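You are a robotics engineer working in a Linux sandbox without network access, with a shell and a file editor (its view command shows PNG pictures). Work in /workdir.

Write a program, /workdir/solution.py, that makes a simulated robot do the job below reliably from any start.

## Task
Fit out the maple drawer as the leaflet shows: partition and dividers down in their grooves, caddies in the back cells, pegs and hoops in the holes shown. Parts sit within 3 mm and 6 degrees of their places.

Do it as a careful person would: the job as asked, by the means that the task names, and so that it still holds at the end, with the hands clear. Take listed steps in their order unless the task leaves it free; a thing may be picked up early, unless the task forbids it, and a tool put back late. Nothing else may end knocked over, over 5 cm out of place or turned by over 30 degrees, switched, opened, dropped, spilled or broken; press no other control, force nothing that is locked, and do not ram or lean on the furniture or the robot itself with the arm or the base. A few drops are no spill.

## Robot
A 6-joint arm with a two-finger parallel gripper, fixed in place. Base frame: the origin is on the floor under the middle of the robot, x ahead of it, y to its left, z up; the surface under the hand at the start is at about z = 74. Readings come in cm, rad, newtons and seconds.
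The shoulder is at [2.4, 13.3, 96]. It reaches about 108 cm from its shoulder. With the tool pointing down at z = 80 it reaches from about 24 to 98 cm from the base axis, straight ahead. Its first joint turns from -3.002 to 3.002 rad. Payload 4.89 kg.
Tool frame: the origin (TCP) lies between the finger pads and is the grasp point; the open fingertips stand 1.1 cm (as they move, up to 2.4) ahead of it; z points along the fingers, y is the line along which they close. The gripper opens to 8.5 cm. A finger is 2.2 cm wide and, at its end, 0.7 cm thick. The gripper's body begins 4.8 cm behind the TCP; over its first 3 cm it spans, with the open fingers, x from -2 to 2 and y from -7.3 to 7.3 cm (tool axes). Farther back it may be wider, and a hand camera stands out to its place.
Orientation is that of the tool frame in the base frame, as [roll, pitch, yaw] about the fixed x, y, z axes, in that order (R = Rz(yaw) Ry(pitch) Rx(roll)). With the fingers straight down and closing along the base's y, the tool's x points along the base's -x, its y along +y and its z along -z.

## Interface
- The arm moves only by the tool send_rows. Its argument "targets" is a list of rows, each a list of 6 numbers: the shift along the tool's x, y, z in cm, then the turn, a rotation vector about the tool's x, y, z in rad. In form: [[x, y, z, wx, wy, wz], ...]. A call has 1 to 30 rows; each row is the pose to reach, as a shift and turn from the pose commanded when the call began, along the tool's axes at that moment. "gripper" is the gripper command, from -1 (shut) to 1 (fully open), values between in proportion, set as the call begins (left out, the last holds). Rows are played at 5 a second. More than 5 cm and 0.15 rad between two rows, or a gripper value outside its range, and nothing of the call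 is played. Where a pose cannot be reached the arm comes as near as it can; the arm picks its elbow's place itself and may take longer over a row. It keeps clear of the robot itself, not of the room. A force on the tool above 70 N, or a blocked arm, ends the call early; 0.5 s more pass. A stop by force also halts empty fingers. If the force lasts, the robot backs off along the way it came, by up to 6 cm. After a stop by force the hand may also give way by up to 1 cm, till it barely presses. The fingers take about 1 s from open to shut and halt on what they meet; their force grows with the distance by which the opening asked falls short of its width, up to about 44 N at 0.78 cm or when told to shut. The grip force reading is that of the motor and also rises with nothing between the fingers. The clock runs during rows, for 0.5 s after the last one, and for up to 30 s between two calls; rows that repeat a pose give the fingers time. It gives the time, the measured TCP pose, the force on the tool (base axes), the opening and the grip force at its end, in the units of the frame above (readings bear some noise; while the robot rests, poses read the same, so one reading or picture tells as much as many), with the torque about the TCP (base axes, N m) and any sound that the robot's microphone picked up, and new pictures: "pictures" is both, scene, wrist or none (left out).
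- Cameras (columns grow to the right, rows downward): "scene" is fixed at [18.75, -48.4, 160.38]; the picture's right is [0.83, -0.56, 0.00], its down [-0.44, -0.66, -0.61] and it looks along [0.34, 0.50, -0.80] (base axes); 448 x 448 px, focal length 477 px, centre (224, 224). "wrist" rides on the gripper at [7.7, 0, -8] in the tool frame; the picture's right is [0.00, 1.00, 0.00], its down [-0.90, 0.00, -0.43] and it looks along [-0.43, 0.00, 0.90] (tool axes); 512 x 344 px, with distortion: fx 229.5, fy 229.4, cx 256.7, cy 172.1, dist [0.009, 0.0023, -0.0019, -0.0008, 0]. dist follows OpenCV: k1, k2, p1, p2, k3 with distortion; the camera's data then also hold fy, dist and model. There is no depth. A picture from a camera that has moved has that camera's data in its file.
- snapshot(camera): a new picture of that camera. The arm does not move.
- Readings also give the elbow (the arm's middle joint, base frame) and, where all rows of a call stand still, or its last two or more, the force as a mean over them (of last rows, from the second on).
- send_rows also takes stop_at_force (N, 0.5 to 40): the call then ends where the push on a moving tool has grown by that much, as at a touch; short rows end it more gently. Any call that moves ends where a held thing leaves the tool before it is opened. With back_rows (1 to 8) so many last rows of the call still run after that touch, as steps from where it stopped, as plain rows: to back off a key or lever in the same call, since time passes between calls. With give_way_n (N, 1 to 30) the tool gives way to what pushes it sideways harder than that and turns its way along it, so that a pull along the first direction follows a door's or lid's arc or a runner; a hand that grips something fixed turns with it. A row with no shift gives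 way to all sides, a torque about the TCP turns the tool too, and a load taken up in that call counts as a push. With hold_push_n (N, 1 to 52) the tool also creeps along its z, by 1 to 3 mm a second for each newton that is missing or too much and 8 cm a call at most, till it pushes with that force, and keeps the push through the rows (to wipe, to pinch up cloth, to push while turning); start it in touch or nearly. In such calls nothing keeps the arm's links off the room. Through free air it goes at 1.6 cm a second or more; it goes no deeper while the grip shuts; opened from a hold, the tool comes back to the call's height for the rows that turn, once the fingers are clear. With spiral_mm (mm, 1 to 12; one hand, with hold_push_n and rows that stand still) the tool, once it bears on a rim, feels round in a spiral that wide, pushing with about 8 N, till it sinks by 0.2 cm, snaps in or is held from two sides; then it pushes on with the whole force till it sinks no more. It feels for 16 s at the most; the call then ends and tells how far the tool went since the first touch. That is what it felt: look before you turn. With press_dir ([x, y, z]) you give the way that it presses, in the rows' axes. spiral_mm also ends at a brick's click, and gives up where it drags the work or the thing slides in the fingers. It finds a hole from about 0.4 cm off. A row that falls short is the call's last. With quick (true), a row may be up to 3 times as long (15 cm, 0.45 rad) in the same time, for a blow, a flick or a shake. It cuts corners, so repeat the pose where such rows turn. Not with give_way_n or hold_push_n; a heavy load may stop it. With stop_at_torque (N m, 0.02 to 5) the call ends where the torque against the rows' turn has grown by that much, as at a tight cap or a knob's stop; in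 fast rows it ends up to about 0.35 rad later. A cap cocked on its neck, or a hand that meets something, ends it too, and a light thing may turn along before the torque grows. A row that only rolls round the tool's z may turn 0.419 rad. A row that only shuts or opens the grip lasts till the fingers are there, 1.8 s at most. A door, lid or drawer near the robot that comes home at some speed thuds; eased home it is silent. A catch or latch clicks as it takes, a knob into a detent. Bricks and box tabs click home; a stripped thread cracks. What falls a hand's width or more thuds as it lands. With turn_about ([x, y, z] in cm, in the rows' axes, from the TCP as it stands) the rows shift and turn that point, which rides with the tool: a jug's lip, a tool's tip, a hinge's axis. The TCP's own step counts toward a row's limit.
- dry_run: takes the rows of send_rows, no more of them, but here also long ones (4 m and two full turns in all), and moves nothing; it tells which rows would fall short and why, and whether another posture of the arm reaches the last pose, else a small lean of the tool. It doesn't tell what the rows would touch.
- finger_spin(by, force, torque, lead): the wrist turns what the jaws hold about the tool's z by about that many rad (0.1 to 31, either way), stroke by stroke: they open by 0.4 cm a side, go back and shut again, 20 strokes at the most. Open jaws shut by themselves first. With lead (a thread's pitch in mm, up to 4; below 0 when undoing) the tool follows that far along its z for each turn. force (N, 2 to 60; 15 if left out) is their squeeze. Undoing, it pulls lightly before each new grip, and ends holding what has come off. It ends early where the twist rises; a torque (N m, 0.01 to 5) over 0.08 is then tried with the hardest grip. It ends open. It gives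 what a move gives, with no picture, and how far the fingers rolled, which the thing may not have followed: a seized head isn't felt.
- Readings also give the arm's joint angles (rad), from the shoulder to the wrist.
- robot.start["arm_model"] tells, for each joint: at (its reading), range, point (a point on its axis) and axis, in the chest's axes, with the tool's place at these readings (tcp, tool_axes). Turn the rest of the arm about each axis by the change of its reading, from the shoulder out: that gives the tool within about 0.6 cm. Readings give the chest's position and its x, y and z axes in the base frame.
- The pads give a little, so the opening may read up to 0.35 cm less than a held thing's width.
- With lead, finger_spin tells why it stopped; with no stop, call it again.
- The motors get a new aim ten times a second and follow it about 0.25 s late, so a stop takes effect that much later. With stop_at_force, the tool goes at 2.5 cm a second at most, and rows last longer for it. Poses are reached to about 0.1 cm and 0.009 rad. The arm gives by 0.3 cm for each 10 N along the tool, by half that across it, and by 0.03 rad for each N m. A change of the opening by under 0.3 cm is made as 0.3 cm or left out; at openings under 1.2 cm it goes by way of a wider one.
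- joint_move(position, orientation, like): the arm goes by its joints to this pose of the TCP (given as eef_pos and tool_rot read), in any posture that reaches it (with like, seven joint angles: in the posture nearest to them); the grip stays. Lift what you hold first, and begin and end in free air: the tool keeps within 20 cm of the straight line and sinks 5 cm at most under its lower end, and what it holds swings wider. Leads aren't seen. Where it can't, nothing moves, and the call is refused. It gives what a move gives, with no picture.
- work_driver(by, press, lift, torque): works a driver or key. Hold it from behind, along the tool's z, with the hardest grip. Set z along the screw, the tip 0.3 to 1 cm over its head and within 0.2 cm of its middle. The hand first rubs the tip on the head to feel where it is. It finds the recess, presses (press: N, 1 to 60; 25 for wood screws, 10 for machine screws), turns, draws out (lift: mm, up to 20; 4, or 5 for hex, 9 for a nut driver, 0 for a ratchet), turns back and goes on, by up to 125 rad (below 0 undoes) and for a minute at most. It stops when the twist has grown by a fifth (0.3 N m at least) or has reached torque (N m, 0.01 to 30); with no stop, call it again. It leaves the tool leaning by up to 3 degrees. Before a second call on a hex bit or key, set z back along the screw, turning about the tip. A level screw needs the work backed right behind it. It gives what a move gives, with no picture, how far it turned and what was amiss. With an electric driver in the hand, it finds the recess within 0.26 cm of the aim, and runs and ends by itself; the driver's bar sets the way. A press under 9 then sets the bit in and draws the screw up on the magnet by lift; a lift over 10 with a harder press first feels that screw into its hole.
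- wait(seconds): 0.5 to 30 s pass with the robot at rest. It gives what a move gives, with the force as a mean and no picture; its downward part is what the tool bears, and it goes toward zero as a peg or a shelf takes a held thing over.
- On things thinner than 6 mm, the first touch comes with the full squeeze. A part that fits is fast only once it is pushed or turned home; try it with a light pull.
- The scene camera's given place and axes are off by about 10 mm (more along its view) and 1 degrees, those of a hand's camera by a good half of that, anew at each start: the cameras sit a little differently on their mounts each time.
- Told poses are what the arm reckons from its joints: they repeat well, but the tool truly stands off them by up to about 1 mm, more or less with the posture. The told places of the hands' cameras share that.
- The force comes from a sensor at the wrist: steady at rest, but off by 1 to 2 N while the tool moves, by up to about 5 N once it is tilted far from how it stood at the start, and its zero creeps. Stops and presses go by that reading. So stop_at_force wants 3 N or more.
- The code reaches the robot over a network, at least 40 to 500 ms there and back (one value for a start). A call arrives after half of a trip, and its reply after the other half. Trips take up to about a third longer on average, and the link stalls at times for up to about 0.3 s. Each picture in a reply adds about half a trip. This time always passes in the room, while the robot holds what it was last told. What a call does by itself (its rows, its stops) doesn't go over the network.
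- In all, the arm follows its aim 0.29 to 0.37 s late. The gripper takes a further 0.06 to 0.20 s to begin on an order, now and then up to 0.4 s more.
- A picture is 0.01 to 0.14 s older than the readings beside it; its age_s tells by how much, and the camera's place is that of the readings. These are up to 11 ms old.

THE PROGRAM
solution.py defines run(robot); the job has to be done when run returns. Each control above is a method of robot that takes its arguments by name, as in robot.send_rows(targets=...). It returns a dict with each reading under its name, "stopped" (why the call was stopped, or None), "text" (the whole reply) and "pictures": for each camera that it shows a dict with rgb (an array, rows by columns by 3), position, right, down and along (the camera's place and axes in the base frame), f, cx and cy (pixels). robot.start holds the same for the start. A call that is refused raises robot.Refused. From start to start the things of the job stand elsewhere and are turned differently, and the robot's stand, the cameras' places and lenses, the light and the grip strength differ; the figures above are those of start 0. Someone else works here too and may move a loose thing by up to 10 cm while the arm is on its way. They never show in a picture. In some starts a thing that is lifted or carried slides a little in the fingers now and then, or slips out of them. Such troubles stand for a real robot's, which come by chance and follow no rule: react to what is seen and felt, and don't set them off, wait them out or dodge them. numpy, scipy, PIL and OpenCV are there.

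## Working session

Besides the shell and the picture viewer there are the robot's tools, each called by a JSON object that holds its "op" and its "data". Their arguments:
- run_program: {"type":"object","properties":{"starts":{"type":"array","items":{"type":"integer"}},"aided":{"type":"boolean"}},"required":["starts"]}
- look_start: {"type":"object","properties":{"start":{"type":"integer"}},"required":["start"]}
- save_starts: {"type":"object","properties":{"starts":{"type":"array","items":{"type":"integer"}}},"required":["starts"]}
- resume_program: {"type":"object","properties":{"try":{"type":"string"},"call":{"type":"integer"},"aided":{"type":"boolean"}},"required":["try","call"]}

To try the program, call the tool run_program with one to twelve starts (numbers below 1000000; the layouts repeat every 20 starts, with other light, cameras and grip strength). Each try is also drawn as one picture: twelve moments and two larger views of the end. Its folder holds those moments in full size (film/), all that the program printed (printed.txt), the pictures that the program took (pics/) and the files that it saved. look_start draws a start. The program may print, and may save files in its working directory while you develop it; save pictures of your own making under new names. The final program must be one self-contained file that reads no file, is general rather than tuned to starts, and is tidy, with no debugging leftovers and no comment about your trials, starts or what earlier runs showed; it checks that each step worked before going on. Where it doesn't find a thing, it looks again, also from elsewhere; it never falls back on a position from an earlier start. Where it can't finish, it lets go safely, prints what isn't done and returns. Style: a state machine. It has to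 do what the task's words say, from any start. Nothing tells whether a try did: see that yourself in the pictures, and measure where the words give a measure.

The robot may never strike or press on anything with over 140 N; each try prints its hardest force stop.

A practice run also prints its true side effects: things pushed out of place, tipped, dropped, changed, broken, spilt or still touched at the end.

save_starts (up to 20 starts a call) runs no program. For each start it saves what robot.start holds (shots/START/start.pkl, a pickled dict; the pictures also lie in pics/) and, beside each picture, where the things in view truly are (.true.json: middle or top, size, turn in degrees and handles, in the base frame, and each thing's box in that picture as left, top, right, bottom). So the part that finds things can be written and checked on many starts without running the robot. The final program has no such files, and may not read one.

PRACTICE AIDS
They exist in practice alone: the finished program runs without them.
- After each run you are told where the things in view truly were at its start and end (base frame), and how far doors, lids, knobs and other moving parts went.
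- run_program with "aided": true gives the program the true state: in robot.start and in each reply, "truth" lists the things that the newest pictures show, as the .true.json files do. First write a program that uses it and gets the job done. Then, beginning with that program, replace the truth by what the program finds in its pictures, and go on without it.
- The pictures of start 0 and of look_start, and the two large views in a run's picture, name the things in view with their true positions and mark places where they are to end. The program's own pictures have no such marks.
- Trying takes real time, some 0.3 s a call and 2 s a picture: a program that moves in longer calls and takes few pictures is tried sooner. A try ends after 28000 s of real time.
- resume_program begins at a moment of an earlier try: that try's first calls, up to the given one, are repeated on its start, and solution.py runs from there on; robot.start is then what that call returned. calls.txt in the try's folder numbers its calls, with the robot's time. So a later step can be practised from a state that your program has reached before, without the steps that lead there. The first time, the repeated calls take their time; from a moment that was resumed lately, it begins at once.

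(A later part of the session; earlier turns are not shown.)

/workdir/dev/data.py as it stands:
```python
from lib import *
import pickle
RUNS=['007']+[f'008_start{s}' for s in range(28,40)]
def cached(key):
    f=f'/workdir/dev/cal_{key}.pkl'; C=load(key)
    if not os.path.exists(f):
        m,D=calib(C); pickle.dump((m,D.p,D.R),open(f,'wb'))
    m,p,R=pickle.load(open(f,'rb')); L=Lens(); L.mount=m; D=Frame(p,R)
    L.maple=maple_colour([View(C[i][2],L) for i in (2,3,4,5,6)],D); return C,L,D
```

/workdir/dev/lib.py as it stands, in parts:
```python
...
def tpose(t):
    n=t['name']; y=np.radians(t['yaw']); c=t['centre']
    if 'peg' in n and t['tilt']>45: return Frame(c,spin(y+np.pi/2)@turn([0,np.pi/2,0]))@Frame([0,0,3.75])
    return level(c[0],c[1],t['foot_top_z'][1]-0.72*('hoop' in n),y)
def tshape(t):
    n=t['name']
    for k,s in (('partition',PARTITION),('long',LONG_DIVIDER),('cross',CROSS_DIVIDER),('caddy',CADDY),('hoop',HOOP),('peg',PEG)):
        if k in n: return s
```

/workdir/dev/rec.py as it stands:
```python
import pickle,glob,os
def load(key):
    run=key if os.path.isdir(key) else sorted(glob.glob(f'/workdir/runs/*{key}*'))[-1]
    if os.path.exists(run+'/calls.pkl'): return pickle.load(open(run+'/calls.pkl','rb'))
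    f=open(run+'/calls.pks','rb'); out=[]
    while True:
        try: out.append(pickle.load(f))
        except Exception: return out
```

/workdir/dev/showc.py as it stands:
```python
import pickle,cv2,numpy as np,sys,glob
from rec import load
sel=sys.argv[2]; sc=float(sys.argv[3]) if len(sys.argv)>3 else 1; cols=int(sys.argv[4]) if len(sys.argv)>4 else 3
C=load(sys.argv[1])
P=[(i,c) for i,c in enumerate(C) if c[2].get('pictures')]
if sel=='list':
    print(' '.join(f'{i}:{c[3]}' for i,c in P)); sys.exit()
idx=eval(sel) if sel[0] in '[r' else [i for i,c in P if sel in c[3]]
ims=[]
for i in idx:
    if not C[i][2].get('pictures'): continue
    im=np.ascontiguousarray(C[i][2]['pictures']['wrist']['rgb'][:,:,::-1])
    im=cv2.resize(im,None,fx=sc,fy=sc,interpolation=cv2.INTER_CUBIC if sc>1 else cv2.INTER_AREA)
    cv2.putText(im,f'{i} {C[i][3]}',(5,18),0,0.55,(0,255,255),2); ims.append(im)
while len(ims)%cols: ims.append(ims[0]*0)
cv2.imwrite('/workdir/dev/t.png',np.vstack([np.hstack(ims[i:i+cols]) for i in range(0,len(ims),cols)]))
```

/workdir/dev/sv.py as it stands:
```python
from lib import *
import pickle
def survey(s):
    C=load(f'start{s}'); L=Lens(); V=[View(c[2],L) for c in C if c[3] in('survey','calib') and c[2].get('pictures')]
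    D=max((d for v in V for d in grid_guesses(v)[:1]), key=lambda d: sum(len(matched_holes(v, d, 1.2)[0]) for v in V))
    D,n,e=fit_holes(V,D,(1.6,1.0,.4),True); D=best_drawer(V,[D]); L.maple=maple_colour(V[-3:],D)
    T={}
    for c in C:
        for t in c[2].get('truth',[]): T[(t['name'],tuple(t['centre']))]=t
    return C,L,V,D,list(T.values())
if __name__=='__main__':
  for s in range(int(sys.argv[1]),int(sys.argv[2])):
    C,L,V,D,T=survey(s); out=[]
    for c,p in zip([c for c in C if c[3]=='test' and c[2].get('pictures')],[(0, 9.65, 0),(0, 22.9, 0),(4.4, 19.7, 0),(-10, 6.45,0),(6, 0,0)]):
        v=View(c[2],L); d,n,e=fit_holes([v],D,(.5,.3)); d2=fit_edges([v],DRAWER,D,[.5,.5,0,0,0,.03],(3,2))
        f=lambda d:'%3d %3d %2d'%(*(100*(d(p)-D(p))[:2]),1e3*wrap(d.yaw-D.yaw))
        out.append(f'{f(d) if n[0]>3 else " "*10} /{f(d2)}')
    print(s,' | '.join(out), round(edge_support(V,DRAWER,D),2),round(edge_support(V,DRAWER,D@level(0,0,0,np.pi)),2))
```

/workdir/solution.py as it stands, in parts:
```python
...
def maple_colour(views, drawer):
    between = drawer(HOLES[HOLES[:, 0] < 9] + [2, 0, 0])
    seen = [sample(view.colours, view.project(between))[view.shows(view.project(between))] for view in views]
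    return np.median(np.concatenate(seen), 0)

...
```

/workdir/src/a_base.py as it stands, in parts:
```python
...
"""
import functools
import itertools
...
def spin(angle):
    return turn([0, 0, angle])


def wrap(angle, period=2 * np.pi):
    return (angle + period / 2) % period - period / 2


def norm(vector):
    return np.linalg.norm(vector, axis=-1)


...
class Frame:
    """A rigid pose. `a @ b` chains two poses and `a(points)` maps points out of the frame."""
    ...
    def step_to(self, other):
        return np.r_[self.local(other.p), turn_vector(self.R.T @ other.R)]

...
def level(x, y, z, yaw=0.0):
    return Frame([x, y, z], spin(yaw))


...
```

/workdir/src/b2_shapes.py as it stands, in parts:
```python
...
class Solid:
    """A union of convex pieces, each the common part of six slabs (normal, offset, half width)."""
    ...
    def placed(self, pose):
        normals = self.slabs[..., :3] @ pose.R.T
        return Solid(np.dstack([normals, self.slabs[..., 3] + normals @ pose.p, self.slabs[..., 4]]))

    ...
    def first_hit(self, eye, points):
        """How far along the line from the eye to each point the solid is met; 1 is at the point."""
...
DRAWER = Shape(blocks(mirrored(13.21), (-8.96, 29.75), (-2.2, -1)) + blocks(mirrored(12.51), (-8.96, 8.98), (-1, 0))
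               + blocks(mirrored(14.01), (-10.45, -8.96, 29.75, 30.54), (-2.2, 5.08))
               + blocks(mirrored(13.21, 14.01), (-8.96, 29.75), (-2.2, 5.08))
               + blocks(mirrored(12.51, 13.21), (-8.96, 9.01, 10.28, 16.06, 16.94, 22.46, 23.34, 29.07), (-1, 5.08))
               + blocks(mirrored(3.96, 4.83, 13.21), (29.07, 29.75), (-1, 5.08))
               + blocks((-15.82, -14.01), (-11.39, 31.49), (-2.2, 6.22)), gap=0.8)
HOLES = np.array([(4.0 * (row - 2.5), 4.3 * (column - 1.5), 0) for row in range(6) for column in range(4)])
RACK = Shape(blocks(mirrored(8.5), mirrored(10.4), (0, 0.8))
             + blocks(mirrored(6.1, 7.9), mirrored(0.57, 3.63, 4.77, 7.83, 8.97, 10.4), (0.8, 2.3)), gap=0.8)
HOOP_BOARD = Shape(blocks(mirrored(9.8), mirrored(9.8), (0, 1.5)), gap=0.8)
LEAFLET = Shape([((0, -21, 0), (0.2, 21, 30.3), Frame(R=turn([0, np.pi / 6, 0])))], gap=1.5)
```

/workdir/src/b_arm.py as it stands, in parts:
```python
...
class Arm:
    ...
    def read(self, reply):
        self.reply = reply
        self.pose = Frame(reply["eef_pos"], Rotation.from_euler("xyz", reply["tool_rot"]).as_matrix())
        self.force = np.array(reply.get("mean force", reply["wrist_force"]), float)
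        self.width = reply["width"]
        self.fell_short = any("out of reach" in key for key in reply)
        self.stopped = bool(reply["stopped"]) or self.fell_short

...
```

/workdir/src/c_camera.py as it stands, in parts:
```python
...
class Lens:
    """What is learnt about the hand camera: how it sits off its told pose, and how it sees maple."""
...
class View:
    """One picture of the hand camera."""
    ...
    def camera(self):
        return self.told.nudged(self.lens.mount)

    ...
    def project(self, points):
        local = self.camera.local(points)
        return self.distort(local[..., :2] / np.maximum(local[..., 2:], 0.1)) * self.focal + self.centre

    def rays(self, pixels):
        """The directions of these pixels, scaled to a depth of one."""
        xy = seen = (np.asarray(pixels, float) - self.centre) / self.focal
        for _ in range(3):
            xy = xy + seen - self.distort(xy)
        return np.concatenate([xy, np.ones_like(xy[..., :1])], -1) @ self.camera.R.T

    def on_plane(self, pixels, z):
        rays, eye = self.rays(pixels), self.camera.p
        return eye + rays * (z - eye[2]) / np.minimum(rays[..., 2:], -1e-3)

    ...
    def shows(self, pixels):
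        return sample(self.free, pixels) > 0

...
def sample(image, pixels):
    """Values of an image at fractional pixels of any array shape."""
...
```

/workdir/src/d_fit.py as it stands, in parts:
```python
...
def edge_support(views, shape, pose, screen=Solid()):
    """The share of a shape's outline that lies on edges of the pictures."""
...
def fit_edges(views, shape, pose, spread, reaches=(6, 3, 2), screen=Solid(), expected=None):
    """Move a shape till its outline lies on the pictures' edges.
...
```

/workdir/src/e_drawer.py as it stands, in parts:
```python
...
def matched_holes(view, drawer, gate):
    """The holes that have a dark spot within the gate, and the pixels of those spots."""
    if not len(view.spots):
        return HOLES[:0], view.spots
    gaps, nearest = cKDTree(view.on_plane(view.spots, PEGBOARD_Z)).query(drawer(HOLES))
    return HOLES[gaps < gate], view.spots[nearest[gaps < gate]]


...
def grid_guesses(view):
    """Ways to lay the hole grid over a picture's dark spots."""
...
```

{"op": "run_program", "data": {"starts": [50,51,52,53,54,55,56,57,58,59], "aided": true}}

```text
start 50: the program ran to its end; ended at 62 s after 17 calls; force stops 0; side effects: none; picture: runs/010_start50/film.png
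truly, at the start (base frame, cm): maple drawer box middle [56.6, 10.0, 78.3], turned -90.0 degrees; grooved partition middle [57.5, 36.1, 77.8], turned 0.0 degrees; long divider middle [57.5, 40.3, 77.6], turned 0.0 degrees; cross divider middle [57.5, 48.7, 77.6], turned 0.0 degrees; long divider middle [57.5, 44.5, 77.6], turned 0.0 degrees; cross divider middle [57.5, 52.9, 77.6], turned 0.0 degrees; plate peg middle [47.3, -41.3, 77.7], turned -63.0 degrees; plate peg middle [78.5, -1.1, 77.7], turned -115.0 degrees; plate peg middle [80.4, -27.0, 77.7], turned -55.0 degrees; plate peg middle [78.8, -10.2, 77.7], turned 153.0 degrees; lid hoop middle [61.0, -24.0, 79.1], turned -90.0 degrees; lid hoop middle [66.0, -24.0, 79.1], turned -90.0 degrees; lid hoop middle [71.0, -24.0, 79.1], turned -90.0 degrees; lift-out caddy middle [45.2, -16.5, 77.7], turned -90.0 degrees; lift-out caddy middle [42.9, -26.6, 77.7], turned -105.0 degrees; lift-out caddy middle [60.1, -43.9, 77.7], turned -65.0 degrees
truly, at the end (base frame, cm): maple drawer box middle [56.6, 10.0, 78.3], turned -90.0 degrees; grooved partition middle [57.5, 36.1, 77.8], turned 0.0 degrees; long divider middle [57.5, 40.3, 77.6], turned 0.0 degrees; cross divider middle [57.5, 48.7, 77.6], turned 0.0 degrees; long divider middle [57.5, 44.5, 77.6], turned 0.0 degrees; cross divider middle [57.5, 52.9, 77.6], turned 0.0 degrees; plate peg middle [47.3, -41.3, 77.7], turned -63.0 degrees; plate peg middle [78.5, -1.1, 77.7], turned -115.0 degrees; plate peg middle [78.8, -10.2, 77.7], turned 153.0 degrees; lid hoop middle [61.0, -24.0, 79.1], turned -90.0 degrees; lid hoop middle [66.0, -24.0, 79.1], turned -90.0 degrees; lid hoop middle [71.0, -24.0, 79.1], turned -90.0 degrees; lift-out caddy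 middle [45.2, -16.5, 77.7], turned -90.0 degrees; lift-out caddy middle [42.9, -26.6, 77.7], turned -105.0 degrees; lift-out caddy middle [60.1, -43.9, 77.7], turned -65.0 degrees; leaflet middle [93.2, 6.4, 87.3], turned -87.0 degrees

start 51: the program ran to its end; ended at 58 s after 17 calls; force stops 0; side effects: none; picture: runs/010_start51/film.png
truly, at the start (base frame, cm): maple drawer box middle [60.8, 4.7, 78.3], turned -90.0 degrees; grooved partition middle [62.5, 31.1, 77.8], turned 0.0 degrees; long divider middle [62.5, 35.3, 77.6], turned 0.0 degrees; cross divider middle [62.5, 43.7, 77.6], turned 0.0 degrees; long divider middle [62.5, 39.5, 77.6], turned 0.0 degrees; cross divider middle [62.5, 47.9, 77.6], turned 0.0 degrees; plate peg middle [53.3, -48.0, 77.7], turned -179.0 degrees; plate peg middle [91.6, -27.0, 77.7], turned 52.0 degrees; plate peg middle [56.4, -43.4, 77.7], turned 103.0 degrees; plate peg middle [70.9, -44.2, 77.7], turned 106.0 degrees; lid hoop middle [66.0, -29.0, 79.1], turned -90.0 degrees; lid hoop middle [71.0, -29.0, 79.1], turned -90.0 degrees; lid hoop middle [76.0, -29.0, 79.1], turned -90.0 degrees; lift-out caddy middle [50.0, -22.1, 77.7], turned -81.0 degrees; lift-out caddy middle [48.0, -30.5, 77.7], turned 75.0 degrees; lift-out caddy middle [45.8, -40.2, 77.7], turned 147.0 degrees
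truly, at the end (base frame, cm): maple drawer box middle [60.8, 4.7, 78.3], turned -90.0 degrees; grooved partition middle [62.5, 31.1, 77.8], turned 0.0 degrees; long divider middle [62.5, 35.3, 77.6], turned 0.0 degrees; cross divider middle [62.5, 43.7, 77.6], turned 0.0 degrees; long divider middle [62.5, 39.5, 77.6], turned 0.0 degrees; cross divider middle [62.5, 47.9, 77.6], turned 0.0 degrees; plate peg middle [53.3, -48.0, 77.7], turned -179.0 degrees; plate peg middle [91.6, -27.0, 77.7], turned 52.0 degrees; plate peg middle [56.4, -43.4, 77.7], turned 103.0 degrees; plate peg middle [70.9, -44.2, 77.7], turned 106.0 degrees; lid hoop middle [66.0, -29.0, 79.1], turned -90.0 degrees; lid hoop middle [71.0, -29.0, 79.1], turned -90.0 degrees; lid hoop middle [76.0, -29.0, 79.1], turned -90.0 degrees; lift-out caddy middle [50.0, -22.1, 77.7], turned -81.0 degrees; lift-out caddy middle [48.0, -30.5, 77.7], turned 75.0 degrees; lift-out caddy middle [45.8, -40.2, 77.7], turned 147.0 degrees

start 52: the program ran to its end; ended at 58 s after 17 calls; force stops 0; side effects: none; picture: runs/010_start52/film.png
truly, at the start (base frame, cm): maple drawer box middle [59.6, 20.6, 78.3], turned -89.0 degrees; grooved partition middle [62.5, 46.1, 77.8], turned 0.0 degrees; long divider middle [62.5, 50.3, 77.6], turned 0.0 degrees; cross divider middle [62.5, 58.7, 77.6], turned 0.0 degrees; long divider middle [62.5, 54.5, 77.6], turned 0.0 degrees; cross divider middle [62.5, 62.9, 77.6], turned 0.0 degrees; plate peg middle [44.8, -5.5, 77.7], turned 86.0 degrees; plate peg middle [84.5, -14.3, 77.7], turned 34.0 degrees; plate peg middle [56.0, -16.0, 77.7], turned -169.0 degrees; plate peg middle [63.0, -28.7, 77.7], turned 20.0 degrees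; lid hoop middle [66.0, -14.0, 79.1], turned -90.0 degrees; lid hoop middle [71.0, -14.0, 79.1], turned -90.0 degrees; lid hoop middle [76.0, -14.0, 79.1], turned -90.0 degrees; lift-out caddy middle [52.4, -7.4, 77.7], turned -86.0 degrees; lift-out caddy middle [47.2, -21.9, 77.7], turned 101.0 degrees; lift-out caddy middle [54.8, -33.4, 77.7], turned -149.0 degrees
truly, at the end (base frame, cm): maple drawer box middle [59.6, 20.6, 78.3], turned -89.0 degrees; grooved partition middle [62.5, 46.1, 77.8], turned 0.0 degrees; long divider middle [62.5, 50.3, 77.6], turned 0.0 degrees; long divider middle [62.5, 54.5, 77.6], turned 0.0 degrees; plate peg middle [44.8, -5.5, 77.7], turned 86.0 degrees; plate peg middle [84.5, -14.3, 77.7], turned 34.0 degrees; plate peg middle [56.0, -16.0, 77.7], turned -169.0 degrees; plate peg middle [63.0, -28.7, 77.7], turned 20.0 degrees; lid hoop middle [66.0, -14.0, 79.1], turned -90.0 degrees; lid hoop middle [71.0, -14.0, 79.1], turned -90.0 degrees; lid hoop middle [76.0, -14.0, 79.1], turned -90.0 degrees; lift-out caddy middle [52.4, -7.4, 77.7], turned -86.0 degrees; lift-out caddy middle [47.2, -21.9, 77.7], turned 101.0 degrees; lift-out caddy middle [54.8, -33.4, 77.7], turned -149.0 degrees; leaflet middle [95.5, 25.7, 87.3], turned -101.0 degrees

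start 53: the program ran to its end; ended at 65 s after 17 calls; force stops 0; side effects: none; picture: runs/010_start53/film.png
truly, at the start (base frame, cm): maple drawer box middle [64.7, 10.1, 78.3], turned -92.0 degrees; grooved partition middle [67.5, 36.1, 77.8], turned 0.0 degrees; long divider middle [67.5, 40.3, 77.6], turned 0.0 degrees; cross divider middle [67.5, 48.7, 77.6], turned 0.0 degrees; long divider middle [67.5, 44.5, 77.6], turned 0.0 degrees; cross divider middle [67.5, 52.9, 77.6], turned 0.0 degrees; plate peg middle [52.4, -34.0, 77.7], turned 161.0 degrees; plate peg middle [57.3, -33.9, 77.7], turned 57.0 degrees; plate peg middle [52.1, -38.8, 77.7], turned 133.0 degrees; plate peg middle [61.4, -43.1, 77.7], turned 38.0 degrees; lid hoop middle [71.0, -24.0, 79.1], turned -90.0 degrees; lid hoop middle [76.0, -24.0, 79.1], turned -90.0 degrees; lid hoop middle [81.0, -24.0, 79.1], turned -90.0 degrees; lift-out caddy middle [55.0, -17.5, 77.7], turned -95.0 degrees; lift-out caddy middle [55.2, -24.8, 77.7], turned -90.0 degrees; lift-out caddy middle [86.8, -38.2, 77.7], turned 138.0 degrees
truly, at the end (base frame, cm): maple drawer box middle [64.7, 10.1, 78.3], turned -92.0 degrees; grooved partition middle [67.5, 36.1, 77.8], turned 0.0 degrees; long divider middle [67.5, 40.3, 77.6], turned 0.0 degrees; cross divider middle [67.5, 48.7, 77.6], turned 0.0 degrees; long divider middle [67.5, 44.5, 77.6], turned 0.0 degrees; cross divider middle [67.5, 52.9, 77.6], turned 0.0 degrees; plate peg middle [52.4, -34.0, 77.7], turned 161.0 degrees; plate peg middle [57.3, -33.9, 77.7], turned 57.0 degrees; plate peg middle [52.1, -38.8, 77.7], turned 133.0 degrees; plate peg middle [61.4, -43.1, 77.7], turned 38.0 degrees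; lid hoop middle [71.0, -24.0, 79.1], turned -90.0 degrees; lid hoop middle [76.0, -24.0, 79.1], turned -90.0 degrees; lid hoop middle [81.0, -24.0, 79.1], turned -90.0 degrees; lift-out caddy middle [55.0, -17.5, 77.7], turned -95.0 degrees; lift-out caddy middle [55.2, -24.8, 77.7], turned -90.0 degrees; lift-out caddy middle [86.8, -38.2, 77.7], turned 138.0 degrees

start 54: the program ran to its end; ended at 61 s after 17 calls; force stops 0; side effects: none; picture: runs/010_start54/film.png
truly, at the start (base frame, cm): maple drawer box middle [61.5, 14.7, 78.3], turned -87.0 degrees; grooved partition middle [67.5, 41.1, 77.8], turned 0.0 degrees; long divider middle [67.5, 45.3, 77.6], turned 0.0 degrees; cross divider middle [67.5, 53.7, 77.6], turned 0.0 degrees; long divider middle [67.5, 49.5, 77.6], turned 0.0 degrees; cross divider middle [67.5, 57.9, 77.6], turned 0.0 degrees; plate peg middle [49.9, -20.5, 77.7], turned -124.0 degrees; plate peg middle [57.7, -19.7, 77.7], turned 123.0 degrees; plate peg middle [58.8, -15.3, 77.7], turned 83.0 degrees; plate peg middle [54.8, -14.9, 77.7], turned -41.0 degrees; lid hoop middle [71.0, -19.0, 79.1], turned -90.0 degrees; lid hoop middle [76.0, -19.0, 79.1], turned -90.0 degrees; lid hoop middle [81.0, -19.0, 79.1], turned -90.0 degrees; lift-out caddy middle [53.5, -39.9, 77.7], turned -151.0 degrees; lift-out caddy middle [64.2, -36.1, 77.7], turned 33.0 degrees; lift-out caddy middle [53.3, -27.8, 77.7], turned 0.0 degrees
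truly, at the end (base frame, cm): maple drawer box middle [61.5, 14.7, 78.3], turned -87.0 degrees; grooved partition middle [67.5, 41.1, 77.8], turned 0.0 degrees; long divider middle [67.5, 45.3, 77.6], turned 0.0 degrees; cross divider middle [67.5, 53.7, 77.6], turned 0.0 degrees; long divider middle [67.5, 49.5, 77.6], turned 0.0 degrees; cross divider middle [67.5, 57.9, 77.6], turned 0.0 degrees; plate peg middle [49.9, -20.5, 77.7], turned -124.0 degrees; plate peg middle [57.7, -19.7, 77.7], turned 123.0 degrees; plate peg middle [58.8, -15.3, 77.7], turned 83.0 degrees; plate peg middle [54.8, -14.9, 77.7], turned -41.0 degrees; lid hoop middle [71.0, -19.0, 79.1], turned -90.0 degrees; lid hoop middle [76.0, -19.0, 79.1], turned -90.0 degrees; lift-out caddy middle [53.5, -39.9, 77.7], turned -151.0 degrees; lift-out caddy middle [64.2, -36.1, 77.7], turned 33.0 degrees; lift-out caddy middle [53.3, -27.8, 77.7], turned 0.0 degrees; leaflet middle [100.0, 17.6, 87.3], turned -89.0 degrees

start 55: the program ran to its end; ended at 58 s after 17 calls; force stops 0; side effects: none; picture: runs/010_start55/film.png
truly, at the start (base frame, cm): maple drawer box middle [61.0, 20.0, 78.3], turned -86.0 degrees; grooved partition middle [62.5, 46.1, 77.8], turned 0.0 degrees; long divider middle [62.5, 50.3, 77.6], turned 0.0 degrees; cross divider middle [62.5, 58.7, 77.6], turned 0.0 degrees; long divider middle [62.5, 54.5, 77.6], turned 0.0 degrees; cross divider middle [62.5, 62.9, 77.6], turned 0.0 degrees; plate peg middle [49.4, -28.4, 77.7], turned 84.0 degrees; plate peg middle [82.0, -5.8, 77.7], turned -4.0 degrees; plate peg middle [56.8, -13.4, 77.7], turned 123.0 degrees; plate peg middle [66.7, -27.5, 75.0], turned 151.0 degrees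; lid hoop middle [66.0, -14.0, 79.1], turned -90.0 degrees; lid hoop middle [71.0, -14.0, 79.1], turned -90.0 degrees; lid hoop middle [76.0, -14.0, 79.1], turned -90.0 degrees; lift-out caddy middle [89.9, -6.4, 77.7], turned 15.0 degrees; lift-out caddy middle [46.3, -14.4, 77.7], turned -90.0 degrees; lift-out caddy middle [68.0, -33.2, 77.7], turned -53.0 degrees
truly, at the end (base frame, cm): maple drawer box middle [61.0, 20.0, 78.3], turned -86.0 degrees; grooved partition middle [62.5, 46.1, 77.8], turned 0.0 degrees; long divider middle [62.5, 50.3, 77.6], turned 0.0 degrees; cross divider middle [62.5, 58.7, 77.6], turned 0.0 degrees; long divider middle [62.5, 54.5, 77.6], turned 0.0 degrees; cross divider middle [62.5, 62.9, 77.6], turned 0.0 degrees; plate peg middle [49.4, -28.4, 77.7], turned 84.0 degrees; plate peg middle [82.0, -5.8, 77.7], turned -4.0 degrees; plate peg middle [56.8, -13.4, 77.7], turned 123.0 degrees; plate peg middle [66.7, -27.5, 75.0], turned 151.0 degrees; lid hoop middle [66.0, -14.0, 79.1], turned -90.0 degrees; lid hoop middle [71.0, -14.0, 79.1], turned -90.0 degrees; lid hoop middle [76.0, -14.0, 79.1], turned -90.0 degrees; lift-out caddy middle [89.9, -6.4, 77.7], turned 15.0 degrees; lift-out caddy middle [46.3, -14.4, 77.7], turned -90.0 degrees; lift-out caddy middle [68.0, -33.2, 77.7], turned -53.0 degrees

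start 56: the program ran to its end; ended at 62 s after 17 calls; force stops 0; side effects: none; picture: runs/010_start56/film.png
truly, at the start (base frame, cm): maple drawer box middle [56.9, 5.0, 78.3], turned -92.0 degrees; grooved partition middle [57.5, 31.1, 77.8], turned 0.0 degrees; long divider middle [57.5, 35.3, 77.6], turned 0.0 degrees; cross divider middle [57.5, 43.7, 77.6], turned 0.0 degrees; long divider middle [57.5, 39.5, 77.6], turned 0.0 degrees; cross divider middle [57.5, 47.9, 77.6], turned 0.0 degrees; plate peg middle [36.7, -10.4, 77.7], turned -41.0 degrees; plate peg middle [84.9, -24.9, 77.7], turned -84.0 degrees; plate peg middle [76.5, 2.4, 77.7], turned -109.0 degrees; plate peg middle [78.8, -19.5, 77.7], turned 5.0 degrees; lid hoop middle [61.0, -29.0, 79.1], turned -90.0 degrees; lid hoop middle [66.0, -29.0, 79.1], turned -90.0 degrees; lid hoop middle [71.0, -29.0, 79.1], turned -90.0 degrees; lift-out caddy middle [44.1, -23.0, 77.7], turned -86.0 degrees; lift-out caddy middle [45.2, -31.8, 77.7], turned 73.0 degrees; lift-out caddy middle [48.5, -41.8, 77.7], turned -118.0 degrees
truly, at the end (base frame, cm): maple drawer box middle [56.9, 5.0, 78.3], turned -92.0 degrees; grooved partition middle [57.5, 31.1, 77.8], turned 0.0 degrees; long divider middle [57.5, 35.3, 77.6], turned 0.0 degrees; cross divider middle [57.5, 43.7, 77.6], turned 0.0 degrees; long divider middle [57.5, 39.5, 77.6], turned 0.0 degrees; cross divider middle [57.5, 47.9, 77.6], turned 0.0 degrees; plate peg middle [36.7, -10.4, 77.7], turned -41.0 degrees; plate peg middle [84.9, -24.9, 77.7], turned -84.0 degrees; plate peg middle [76.5, 2.4, 77.7], turned -109.0 degrees; plate peg middle [78.8, -19.5, 77.7], turned 5.0 degrees;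 lid hoop middle [61.0, -29.0, 79.1], turned -90.0 degrees; lid hoop middle [66.0, -29.0, 79.1], turned -90.0 degrees; lid hoop middle [71.0, -29.0, 79.1], turned -90.0 degrees; lift-out caddy middle [44.1, -23.0, 77.7], turned -86.0 degrees; lift-out caddy middle [45.2, -31.8, 77.7], turned 73.0 degrees; lift-out caddy middle [48.5, -41.8, 77.7], turned -118.0 degrees

start 57: the program ran to its end; ended at 63 s after 17 calls; force stops 0; side effects: none; picture: runs/010_start57/film.png
truly, at the start (base frame, cm): maple drawer box middle [53.2, 9.9, 78.3], turned -91.0 degrees; grooved partition middle [52.5, 36.1, 77.8], turned 0.0 degrees; long divider middle [52.5, 40.3, 77.6], turned 0.0 degrees; cross divider middle [52.5, 48.7, 77.6], turned 0.0 degrees; long divider middle [52.5, 44.5, 77.6], turned 0.0 degrees; cross divider middle [52.5, 52.9, 77.6], turned 0.0 degrees; plate peg middle [73.8, -23.3, 77.7], turned -75.0 degrees; plate peg middle [36.8, -15.6, 77.7], turned -174.0 degrees; plate peg middle [42.0, -15.1, 77.7], turned 166.0 degrees; plate peg middle [46.8, -18.6, 77.7], turned 38.0 degrees; lid hoop middle [56.0, -24.0, 79.1], turned -90.0 degrees; lid hoop middle [61.0, -24.0, 79.1], turned -90.0 degrees; lid hoop middle [66.0, -24.0, 79.1], turned -90.0 degrees; lift-out caddy middle [38.1, -34.2, 77.7], turned -73.0 degrees; lift-out caddy middle [37.4, -24.7, 77.7], turned -108.0 degrees; lift-out caddy middle [60.9, -41.1, 77.7], turned -124.0 degrees
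truly, at the end (base frame, cm): maple drawer box middle [53.2, 9.9, 78.3], turned -91.0 degrees; grooved partition middle [52.5, 36.1, 77.8], turned 0.0 degrees; long divider middle [52.5, 40.3, 77.6], turned 0.0 degrees; cross divider middle [52.5, 48.7, 77.6], turned 0.0 degrees; long divider middle [52.5, 44.5, 77.6], turned 0.0 degrees; cross divider middle [52.5, 52.9, 77.6], turned 0.0 degrees; plate peg middle [73.8, -23.3, 77.7], turned -75.0 degrees; plate peg middle [36.8, -15.6, 77.7], turned -174.0 degrees; plate peg middle [42.0, -15.1, 77.7], turned 166.0 degrees; plate peg middle [46.8, -18.6, 77.7], turned 38.0 degrees; lid hoop middle [56.0, -24.0, 79.1], turned -90.0 degrees; lid hoop middle [61.0, -24.0, 79.1], turned -90.0 degrees; lid hoop middle [66.0, -24.0, 79.1], turned -90.0 degrees; lift-out caddy middle [38.1, -34.2, 77.7], turned -73.0 degrees; lift-out caddy middle [37.4, -24.7, 77.7], turned -108.0 degrees; lift-out caddy middle [60.9, -41.1, 77.7], turned -124.0 degrees

start 58: the program ran to its end; ended at 43 s after 11 calls; force stops 0; side effects: none; picture: runs/010_start58/film.png
truly, at the start (base frame, cm): maple drawer box middle [71.6, 5.0, 78.3], turned -90.0 degrees; grooved partition middle [72.5, 31.1, 77.8], turned 0.0 degrees; long divider middle [72.5, 35.3, 77.6], turned 0.0 degrees; cross divider middle [72.5, 43.7, 77.6], turned 0.0 degrees; long divider middle [72.5, 39.5, 77.6], turned 0.0 degrees; cross divider middle [72.5, 47.9, 77.6], turned 0.0 degrees; plate peg middle [91.3, 11.8, 77.7], turned 116.0 degrees; plate peg middle [52.3, -9.7, 77.7], turned -150.0 degrees; plate peg middle [54.7, -41.3, 77.7], turned 134.0 degrees; lid hoop middle [76.0, -29.0, 79.1], turned -90.0 degrees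; lid hoop middle [81.0, -29.0, 79.1], turned -90.0 degrees; lid hoop middle [86.0, -29.0, 79.1], turned -90.0 degrees; lift-out caddy middle [59.2, -21.1, 77.7], turned -85.0 degrees; lift-out caddy middle [60.6, -29.9, 77.7], turned -10.0 degrees; lift-out caddy middle [63.5, -42.8, 77.7], turned -78.0 degrees
truly, at the end (base frame, cm): maple drawer box middle [71.6, 5.0, 78.3], turned -90.0 degrees; grooved partition middle [72.5, 31.1, 77.8], turned 0.0 degrees; long divider middle [72.5, 35.3, 77.6], turned 0.0 degrees; cross divider middle [72.5, 43.7, 77.6], turned 0.0 degrees; long divider middle [72.5, 39.5, 77.6], turned 0.0 degrees; cross divider middle [72.5, 47.9, 77.6], turned 0.0 degrees; plate peg middle [91.3, 11.8, 77.7], turned 116.0 degrees; plate peg middle [52.3, -9.7, 77.7], turned -150.0 degrees; plate peg middle [72.8, -45.1, 77.7], turned 149.0 degrees; plate peg middle [54.7, -41.3, 77.7], turned 134.0 degrees; lid hoop middle [76.0, -29.0, 79.1], turned -90.0 degrees; lid hoop middle [81.0, -29.0, 79.1], turned -90.0 degrees; lid hoop middle [86.0, -29.0, 79.1], turned -90.0 degrees; lift-out caddy middle [59.2, -21.1, 77.7], turned -85.0 degrees; lift-out caddy middle [60.6, -29.9, 77.7], turned -10.0 degrees; lift-out caddy middle [63.5, -42.8, 77.7], turned -78.0 degrees
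Traceback (most recent call last):
  File "solution.py", line 658, in run
    _run(Recorder(robot))
    ~~~~^^^^^^^^^^^^^^^^^
  File "solution.py", line 632, in run
    D, n, e = fit_holes(V, D, (1.6, 1.0, 0.4), True); D = best_drawer(V, [D]); log(D.p, D.yaw, n, e, L.mount)
                                                                                   ^^^
AttributeError: 'NoneType' object has no attribute 'p'

start 59: the program ran to its end; ended at 57 s after 17 calls; force stops 0; side effects: none; picture: runs/010_start59/film.png
truly, at the start (base frame, cm): maple drawer box middle [50.5, 10.4, 78.3], turned -90.0 degrees; grooved partition middle [52.5, 36.1, 77.8], turned 0.0 degrees; long divider middle [52.5, 40.3, 77.6], turned 0.0 degrees; cross divider middle [52.5, 48.7, 77.6], turned 0.0 degrees; long divider middle [52.5, 44.5, 77.6], turned 0.0 degrees; cross divider middle [52.5, 52.9, 77.6], turned 0.0 degrees; plate peg middle [72.0, 5.3, 77.7], turned -151.0 degrees; plate peg middle [42.4, -18.6, 77.7], turned 60.0 degrees; plate peg middle [40.0, -24.7, 77.7], turned 149.0 degrees; plate peg middle [34.3, -27.8, 77.7], turned -132.0 degrees; lid hoop middle [56.0, -24.0, 79.1], turned -90.0 degrees; lid hoop middle [61.0, -24.0, 79.1], turned -90.0 degrees; lid hoop middle [66.0, -24.0, 79.1], turned -90.0 degrees; lift-out caddy middle [36.7, -17.0, 77.7], turned 2.0 degrees; lift-out caddy middle [38.8, -34.9, 77.7], turned 93.0 degrees; lift-out caddy middle [58.5, -41.3, 77.7], turned -51.0 degrees
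truly, at the end (base frame, cm): maple drawer box middle [50.5, 10.4, 78.3], turned -90.0 degrees; grooved partition middle [52.5, 36.1, 77.8], turned 0.0 degrees; long divider middle [52.5, 40.3, 77.6], turned 0.0 degrees; cross divider middle [52.5, 48.7, 77.6], turned 0.0 degrees; long divider middle [52.5, 44.5, 77.6], turned 0.0 degrees; cross divider middle [52.5, 52.9, 77.6], turned 0.0 degrees; plate peg middle [72.0, 5.3, 77.7], turned -151.0 degrees; plate peg middle [42.4, -18.6, 77.7], turned 60.0 degrees; plate peg middle [40.0, -24.7, 77.7], turned 149.0 degrees; plate peg middle [34.3, -27.8, 77.7], turned -132.0 degrees; lid hoop middle [56.0, -24.0, 79.1], turned -90.0 degrees; lid hoop middle [61.0, -24.0, 79.1], turned -90.0 degrees; lid hoop middle [66.0, -24.0, 79.1], turned -90.0 degrees; lift-out caddy middle [36.7, -17.0, 77.7], turned 2.0 degrees; lift-out caddy middle [38.8, -34.9, 77.7], turned 93.0 degrees; lift-out caddy middle [58.5, -41.3, 77.7], turned -51.0 degrees
```

```bash
cd /workdir; python dev/sv.py 50 58; python dev/sv.py 59 60; cat > dev/t3.py <<'E'
from lib import *
C=load('start58'); L=Lens(); V=[View(c[2],L) for c in C if c[3] in('survey','calib') and c[2].get('pictures')]
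for v in V:
    g=grid_guesses(v)[:1]
    print(len(v.spots),[(d.p,[len(matched_holes(u,d,1.2)[0]) for u in V]) for d in g])
E
python dev/t3.py; python dev/showc.py 010_start58 "range(1,12)" 0.75 4
```

```text
50   0  -1  0 /  0  -2  0 |   0  -1  0 / -1  -2  0 |            / -3   0  0 |  -4   2  0 / -4   1  0 |  -1  -1  0 / -4  -3  0 0.84 0.23
51   1   0  0 /  1   1  0 |   3  -1  0 /  2   3  0 |            /  3   1  0 |   4  -2 -1 /  2  -2 -1 |   0   2  0 /  5   3  0 0.87 0.22
52   0   0  0 /  0   1  0 |   0  -1  0 /  0   0  0 |            /  0   1  0 |   1  -1  0 /  1   0  0 |  -1   0  0 /  2   0  1 0.86 0.23
53   0  -1  0 / -2   0  0 |   2   1 -1 / -2   0  0 |            / -1   0  0 |  -1  -2  0 / -4  -1  0 |  -1   0  0 / -2  -1  0 0.84 0.23
54   3   2  0 / -1   0 -1 |   2   3  0 /  0   0  0 |            / -3   0  0 |  -5   1  0 /  0   7  0 |   1  -3  0 / -2  -6  0 0.88 0.23
55  -1   0  0 /  0   1  0 |   0   2 -1 / -4   2  0 |            / -1   0  0 |   0  -2  0 /  0   0  0 |   0   1  0 /  2   1  0 0.9 0.24
56   2  -2  0 /  1  -2  0 |   1   0  0 /  1   0  0 |            /  1  -1  0 |   0   0  0 /  0   0  0 |   0  -1  0 /  2  -2  1 0.88 0.27
57   3   0  0 /  1   0  0 |   0  -1  0 /  0   0  0 |            / -3   2  0 |   0   1  0 /  0   3  0 |   0  -2  0 /  0  -3  0 0.88 0.25
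59   2   0  0 /  0   0  0 |   0   0 -2 / -3  -2  0 |            / -3   0  0 |   0  -3  0 / -2  -2  0 |   1   0  0 /  1   0  0 0.89 0.27
44 [(array([73.48, -6.09, 76.22]), [22, 6, 0, 0, 15, 16, 0, 0, 24, 20, 10])]
26 [(array([76.9 , -5.7 , 76.22]), [18, 7, 20, 0, 15, 16, 0, 0, 12, 20, 20])]
43 [(array([72.75, -4.89, 76.22]), [1, 6, 24, 0, 15, 16, 0, 0, 6, 20, 24])]
12 []
36 [(array([81.11, -5.69, 76.22]), [14, 5, 16, 0, 15, 16, 0, 0, 16, 16, 16])]
47 [(array([81.26, -5.81, 76.22]), [14, 5, 16, 0, 15, 16, 0, 0, 16, 16, 16])]
9 []
32 [(array([74.09, -7.53, 76.22]), [0, 1, 0, 0, 0, 0, 0, 23, 0, 0, 0])]
39 [(array([73.94, -5.17, 76.22]), [22, 4, 8, 0, 15, 16, 0, 0, 24, 20, 21])]
44 [(array([77.37, -5.52, 76.22]), [18, 7, 20, 0, 15, 16, 0, 0, 20, 20, 20])]
47 [(array([72.9 , -5.02, 76.22]), [7, 6, 24, 0, 15, 16, 0, 0, 24, 20, 24])]
```

View /workdir/dev/t.png

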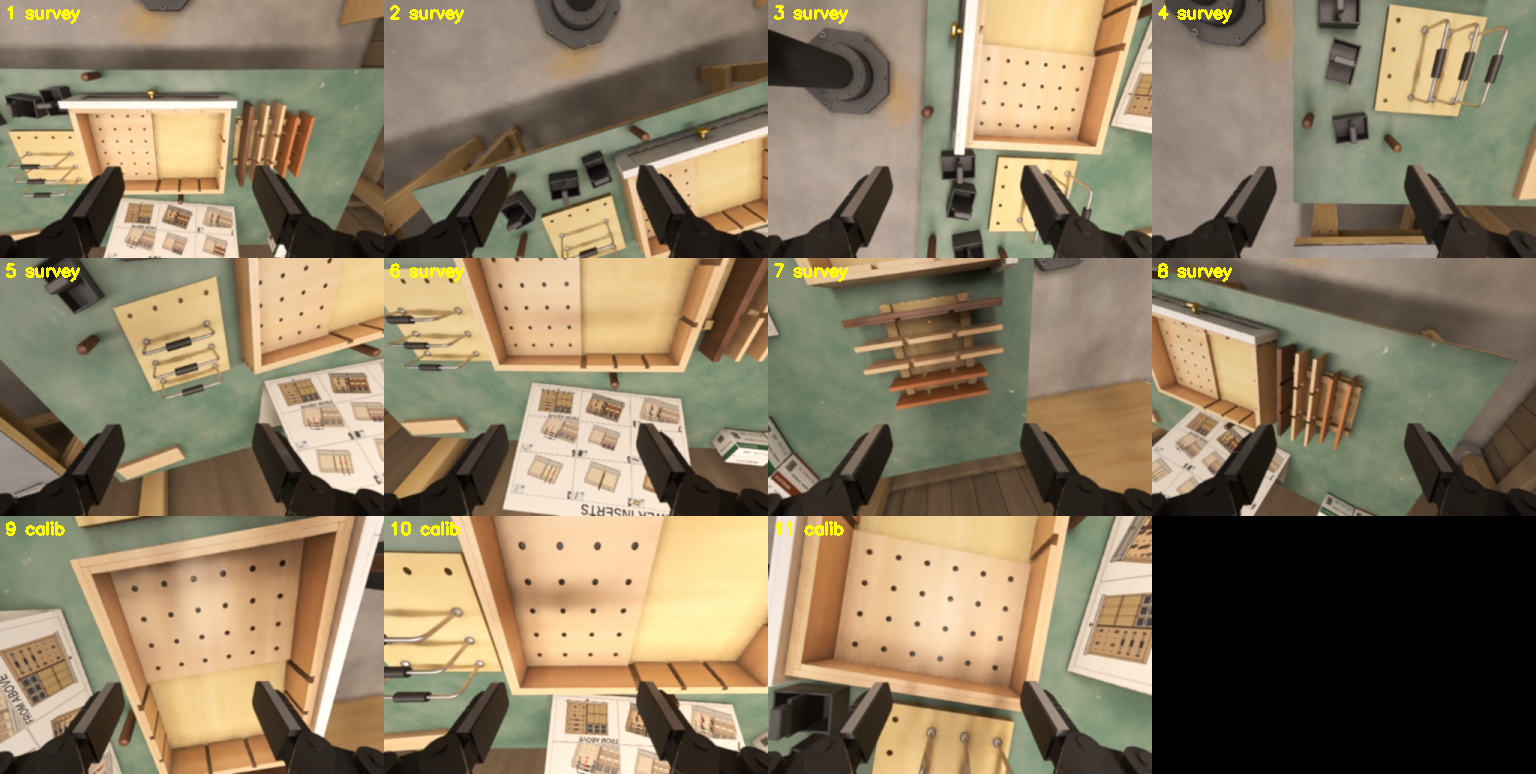

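```bash
cd /workdir; cat > src/e_drawer.py <<'E'


# ------------------------------------------------------------------------------ finding the drawer

TABLE_Z, PEGBOARD_Z = 74.0, 76.22
Match = collections.namedtuple("Match", "view holes pixels")


def match_holes(view, drawer, gate):
    """The holes that have a dark spot within the gate, and the pixels of those spots."""
    gaps, nearest = cKDTree(view.on_plane(view.spots, PEGBOARD_Z)).query(drawer(HOLES))
    return Match(view, HOLES[gaps < gate], view.spots[nearest[gaps < gate]])


def fit_holes(matches, drawer, lens=None):
    """Fit the drawer to its holes, and with a lens the camera's mount too."""
    start = np.r_[drawer.p[:2], drawer.yaw, lens.mount if lens else []]

    def misfit(x):
        if lens:
            lens.mount = x[3:].copy()
        pose = level(x[0], x[1], PEGBOARD_Z, x[2])
        errors = [(view.project(pose(holes)) - pixels).ravel() for view, holes, pixels in matches]
        return np.concatenate(errors + [0.2 * (x - start)])

    best = least_squares(misfit, start, loss="soft_l1", f_scale=0.3).x
    misfit(best)
    return level(best[0], best[1], PEGBOARD_Z, best[2])


def grid_guesses(view, most=10):
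    """Ways to lay the hole grid over a picture's dark spots, the best first."""
    spots = view.on_plane(view.spots, PEGBOARD_Z)
    tree, guesses, distinct = cKDTree(spots), [], []
    for first, second in tree.query_pairs(4.2):
        step = spots[second] - spots[first]
        if norm(step) > 3.8:
            yaw = np.arctan2(step[1], step[0])
            grid = HOLES @ spin(yaw).T
            origins = spots[first] - grid
            counts = (tree.query(origins[:, None] + grid)[0] < 0.7).sum(1)
            guesses += [(count, *origin, yaw) for count, origin in zip(counts, origins) if count >= 6]
    for _, *guess in sorted(guesses, reverse=True):
        if len(distinct) < most and all(norm(drawer.p - guess[:3]) > 1.5 for drawer in distinct):
            distinct.append(fit_holes([match_holes(view, level(*guess), 0.8)], level(*guess)))
    return distinct


def whole_grids(views):
    """The views that show so many holes that the grid fits in one place only, each with its grid."""
    return [(view, grid) for view in views for grid in grid_guesses(view, 1)
            if len(match_holes(view, grid, 0.7).holes) > 20]


def best_drawer(views, guesses, screen=Solid()):
    """Among the guesses, each either way round, the one whose rim the pictures show; or None."""
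    guesses = [guess @ level(0, 0, 0, yaw) for guess in guesses for yaw in (0, np.pi)]
    support = [edge_support(views, DRAWER, guess, screen) for guess in guesses]
    return guesses[np.argmax(support)] if max(support, default=0) > 0.5 else None


def calibrate(views, lens):
    """Learn the lens from several views of the empty pegboard. Gives the drawer's pose, or None."""
    grids = whole_grids(views)
    if len(grids) < 3:
        return None
    drawer = grids[-1][1]
    matches = [match_holes(view, level(*grid.p, drawer.yaw + wrap(grid.yaw - drawer.yaw, np.pi)), 0.7)
               for view, grid in grids]
    for gate in (0.8, 0.4, 0.4):
        drawer = fit_holes(matches, drawer, lens)
        matches = [match_holes(view, drawer, gate) for view in views]
    between = drawer(HOLES[HOLES[:, 0] < 9] + [2, 0, 0])
    lens.maple = np.median([sample(view.colours, view.project(between)) for view, _ in grids], (0, 1))
    return best_drawer(views, [drawer])
E
sed -i 's/^import functools/import collections\nimport functools/' src/a_base.py
cat > dev/sv.py <<'E'
from lib import *
import pickle
def survey(s):
    C=load(f'start{s}'); L=Lens(); V=[View(c[2],L) for c in C if c[3] in('survey','calib') and c[2].get('pictures')]
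    f=f'/workdir/dev/cal_s{s}.pkl'
    if not os.path.exists(f):
        D=calibrate(V,L); pickle.dump((L.mount,L.maple,D.p,D.R),open(f,'wb'))
    L.mount,L.maple,p,R=pickle.load(open(f,'rb')); D=Frame(p,R)
    T={}
    for c in C:
        for t in c[2].get('truth',[]): T[(t['name'],tuple(t['centre']))]=t
    return C,L,V,D,list(T.values())
def fixtures(T,D):
    P=np.array([t for t in T if 'partition' in t['name']][0]['centre'])
    F=[('drawer',DRAWER,D),('rack',RACK,level(P[0],P[1]+8.4,74)),('board',HOOP_BOARD,level(P[0]+5.75,P[1]-60.1,74))]
    for t in T:
        if 'leaflet' in t['name']: F.append(('leaflet',LEAFLET,level(*t['centre'][:2],74,np.radians(t['yaw']+90))@level(-7.6,0,0)))
        elif tshape(t): F.append((t['name'],tshape(t),tpose(t)))
    return F
E
python - <<'E'
s=open('/workdir/dev/data.py').read()
s=s.replace("L.maple=maple_colour([View(C[i][2],L) for i in (2,3,4,5,6)],D)","b=D(HOLES[HOLES[:,0]<9]+[2,0,0]); L.maple=np.median([sample(v.colours,v.project(b)) for v in [View(C[i][2],L) for i in (2,3,4,5,6)]],(0,1))")
open('/workdir/dev/data.py','w').write(s)
E
cat > dev/c2.py <<'E'
from sv import *
S=collections.defaultdict(list)
px=np.stack(np.meshgrid(np.arange(2,512,3.),np.arange(2,344,3.)),-1)
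for s in range(40,60):
    C,L,V,D,T=survey(s); F=fixtures(T,D)
    for v in V[:9]:
        ends=v.camera.p+100*v.rays(px.reshape(-1,2))
        H=np.array([sh.solid.placed(p).first_hit(v.camera.p,ends) for n,sh,p in F]); lab=np.where(H.min(0)<2,H.argmin(0),-1).reshape(px.shape[:2])
        col=sample(v.colours,px)-L.maple; free=v.shows(px); g=v.on_plane(px,74)
        lab[(lab==-1)&~((abs(g[...,0]-D.p[0]-5)<22)&(abs(g[...,1]-D.p[1]-8)<45))]=-2
        for k in range(-1,len(F)):
            m=ndimage.binary_erosion(lab==k,np.ones((2,2)))&free
            S[F[k][0] if k>=0 else 'table'].append(col[m][::1 if k>3 else 5])
    if s in(44,52): 
        for n,sh,p in F[1:3]+[f for f in F if f[0]=='leaflet']:
            q=fit_edges(V,sh,p,[1,1,.5,.03,.03,.03],screen=sum([b.solid.placed(c) for a,b,c in F if a!=n],Solid())); print(n,p.step_to(q),edge_support(V,sh,q))
for n,c in S.items():
    c=np.concatenate(c); print(n,len(c),*[np.percentile(c[:,k],[3,16,50,84,97]) for k in range(3)])
pickle.dump({n:np.concatenate(c) for n,c in S.items()},open('dev/cols.pkl','wb'))
E
time python dev/c2.py
```

```text
rack [-0.09 -0.   -0.1   0.    0.    0.  ] 0.26280989655812953
board [ 0.    0.04 -0.03 -0.    0.    0.  ] 0.6455097251940034
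rack [-0.07 -0.1   0.07  0.01 -0.    0.  ] 0.21854217951239546
board [-0.03 -0.05 -0.03 -0.    0.   -0.  ] 0.6732491714159454Traceback (most recent call last):
  File "/workdir/dev/c2.py", line 5, in <module>
    C,L,V,D,T=survey(s); F=fixtures(T,D)
              ~~~~~~^^^
  File "/workdir/dev/sv.py", line 7, in survey
    D=calibrate(V,L); pickle.dump((L.mount,L.maple,D.p,D.R),open(f,'wb'))
                                                   ^^^
AttributeError: 'NoneType' object has no attribute 'p'

real	0m14.561s
user	0m14.357s
sys	0m0.313s
```

```bash
cd /workdir; ls dev/cal_s*; cat > dev/t3.py <<'E'
from lib import *
C=load('start58'); L=Lens(); V=[View(c[2],L) for c in C if c[3] in('survey','calib') and c[2].get('pictures')]
g=whole_grids(V); print([(V.index(v),d.p,d.yaw) for v,d in g])
import builtins
def best_drawer(views,G):
    print(L.mount,G[0].p,[len(match_holes(v,G[0],.4).holes) for v in V],[round(edge_support([v],DRAWER,G[0]),2) for v in V],[round(edge_support([v],DRAWER,G[0]@level(0,0,0,np.pi)),2) for v in V])
calibrate(V,L)
print({t['name'] for c in load('start44') for t in c[2].get('truth',[])})
E
python dev/t3.py
```

```text
dev/cal_s40.pkl
dev/cal_s41.pkl
dev/cal_s42.pkl
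dev/cal_s43.pkl
dev/cal_s44.pkl
dev/cal_s45.pkl
dev/cal_s46.pkl
dev/cal_s47.pkl
dev/cal_s48.pkl
dev/cal_s49.pkl
dev/cal_s50.pkl
dev/cal_s51.pkl
dev/cal_s52.pkl
dev/cal_s53.pkl
dev/cal_s54.pkl
[(0, array([73.48, -6.09, 76.22]), np.float64(0.0011875045675792803)), (2, array([72.75, -4.89, 76.22]), np.float64(0.0006097143816964405)), (7, array([74.14, -7.6 , 76.22]), np.float64(-0.0005575703820511449)), (8, array([73.94, -5.17, 76.22]), np.float64(0.0003728297145456875)), (10, array([72.9 , -5.02, 76.22]), np.float64(0.0028991113002323514))]
{'grooved partition', 'lid hoop', 'cross divider', 'maple drawer box', 'plate peg', 'long divider', 'lift-out caddy'}
```

```bash
cd /workdir; cat > dev/t3.py <<'E'
from lib import *
for s in range(40,60):
    C=load(f'start{s}'); L=Lens(); V=[View(c[2],L) for c in C if c[3] in('survey','calib') and c[2].get('pictures')]
    print(s,[len(match_holes(v,g,.7).holes) if g else 0 for v in V for g in grid_guesses(v,1) or [None]])
    if s==55:
        for v in V[-3:]: print([(len(match_holes(v,g,.7).holes),g.p[:2],round(g.yaw,2)) for g in grid_guesses(v,4)])
E
python dev/t3.py
```

```text
40 [24, 18, 18, 0, 0, 0, 0, 19, 24, 24, 23]
41 [24, 18, 18, 0, 0, 0, 0, 20, 24, 24, 24]
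42 [24, 19, 24, 0, 0, 6, 0, 24, 24, 24, 24]
43 [24, 22, 24, 0, 0, 0, 0, 21, 24, 24, 23]
44 [21, 0, 24, 0, 16, 20, 0, 24, 24, 24, 24]
45 [24, 18, 12, 0, 0, 12, 0, 24, 24, 24, 24]
46 [24, 21, 24, 0, 0, 6, 0, 24, 24, 24, 24]
47 [24, 19, 24, 0, 0, 8, 0, 24, 24, 24, 24]
48 [24, 17, 6, 0, 0, 13, 0, 18, 24, 24, 24]
49 [24, 18, 24, 0, 0, 8, 0, 24, 24, 24, 24]
50 [24, 21, 24, 0, 0, 0, 0, 24, 24, 24, 24]
51 [24, 17, 24, 0, 6, 8, 0, 24, 24, 24, 24]
52 [24, 18, 12, 0, 0, 6, 0, 24, 24, 24, 24]
53 [24, 14, 24, 0, 0, 8, 0, 23, 24, 24, 17]
54 [24, 18, 21, 0, 0, 8, 0, 24, 24, 24, 24]
55 [24, 17, 12, 0, 0, 7, 0, 22, 0, 0, 0]
[]
[]
[]
56 [24, 20, 24, 0, 0, 0, 0, 15, 23, 23, 20]
57 [24, 21, 24, 0, 0, 6, 0, 19, 24, 24, 24]
58 [22, 6, 24, 0, 15, 16, 0, 22, 24, 20, 24]
59 [24, 24, 24, 0, 0, 10, 0, 17, 24, 24, 24]
```

```bash
cd /workdir; ls -d runs/*start55*; python dev/showc.py 010_start55 "range(1,13)" 0.75 4; cat runs/010_start55/log.txt; python - <<'E'
import sys; sys.path.insert(0,'/workdir/dev')
from lib import *
C=load('start55'); L=Lens(); V=[View(c[2],L) for c in C if c[3] in('survey','calib') and c[2].get('pictures')]
for v in V[-3:]: print(len(v.spots), v.rgb.mean(), v.camera.p)
E
```

```text
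runs/010_start55
[63.56245383 10.0855785  76.22      ] 0.06530119625070725 [24, 17, 12, 0, 0, 7, 0, 24, 24, 24, 24] 0.06999588418256053 [-0.04759186 -0.34697001  1.67515799 -0.00626675  0.00568305  0.00830083]
29 104.10834355317346 [ 63.86   3.22 101.09]
44 104.80637945130815 [51.91 11.26 99.1 ]
26 108.12289168483527 [ 63.93   8.26 101.11]
```

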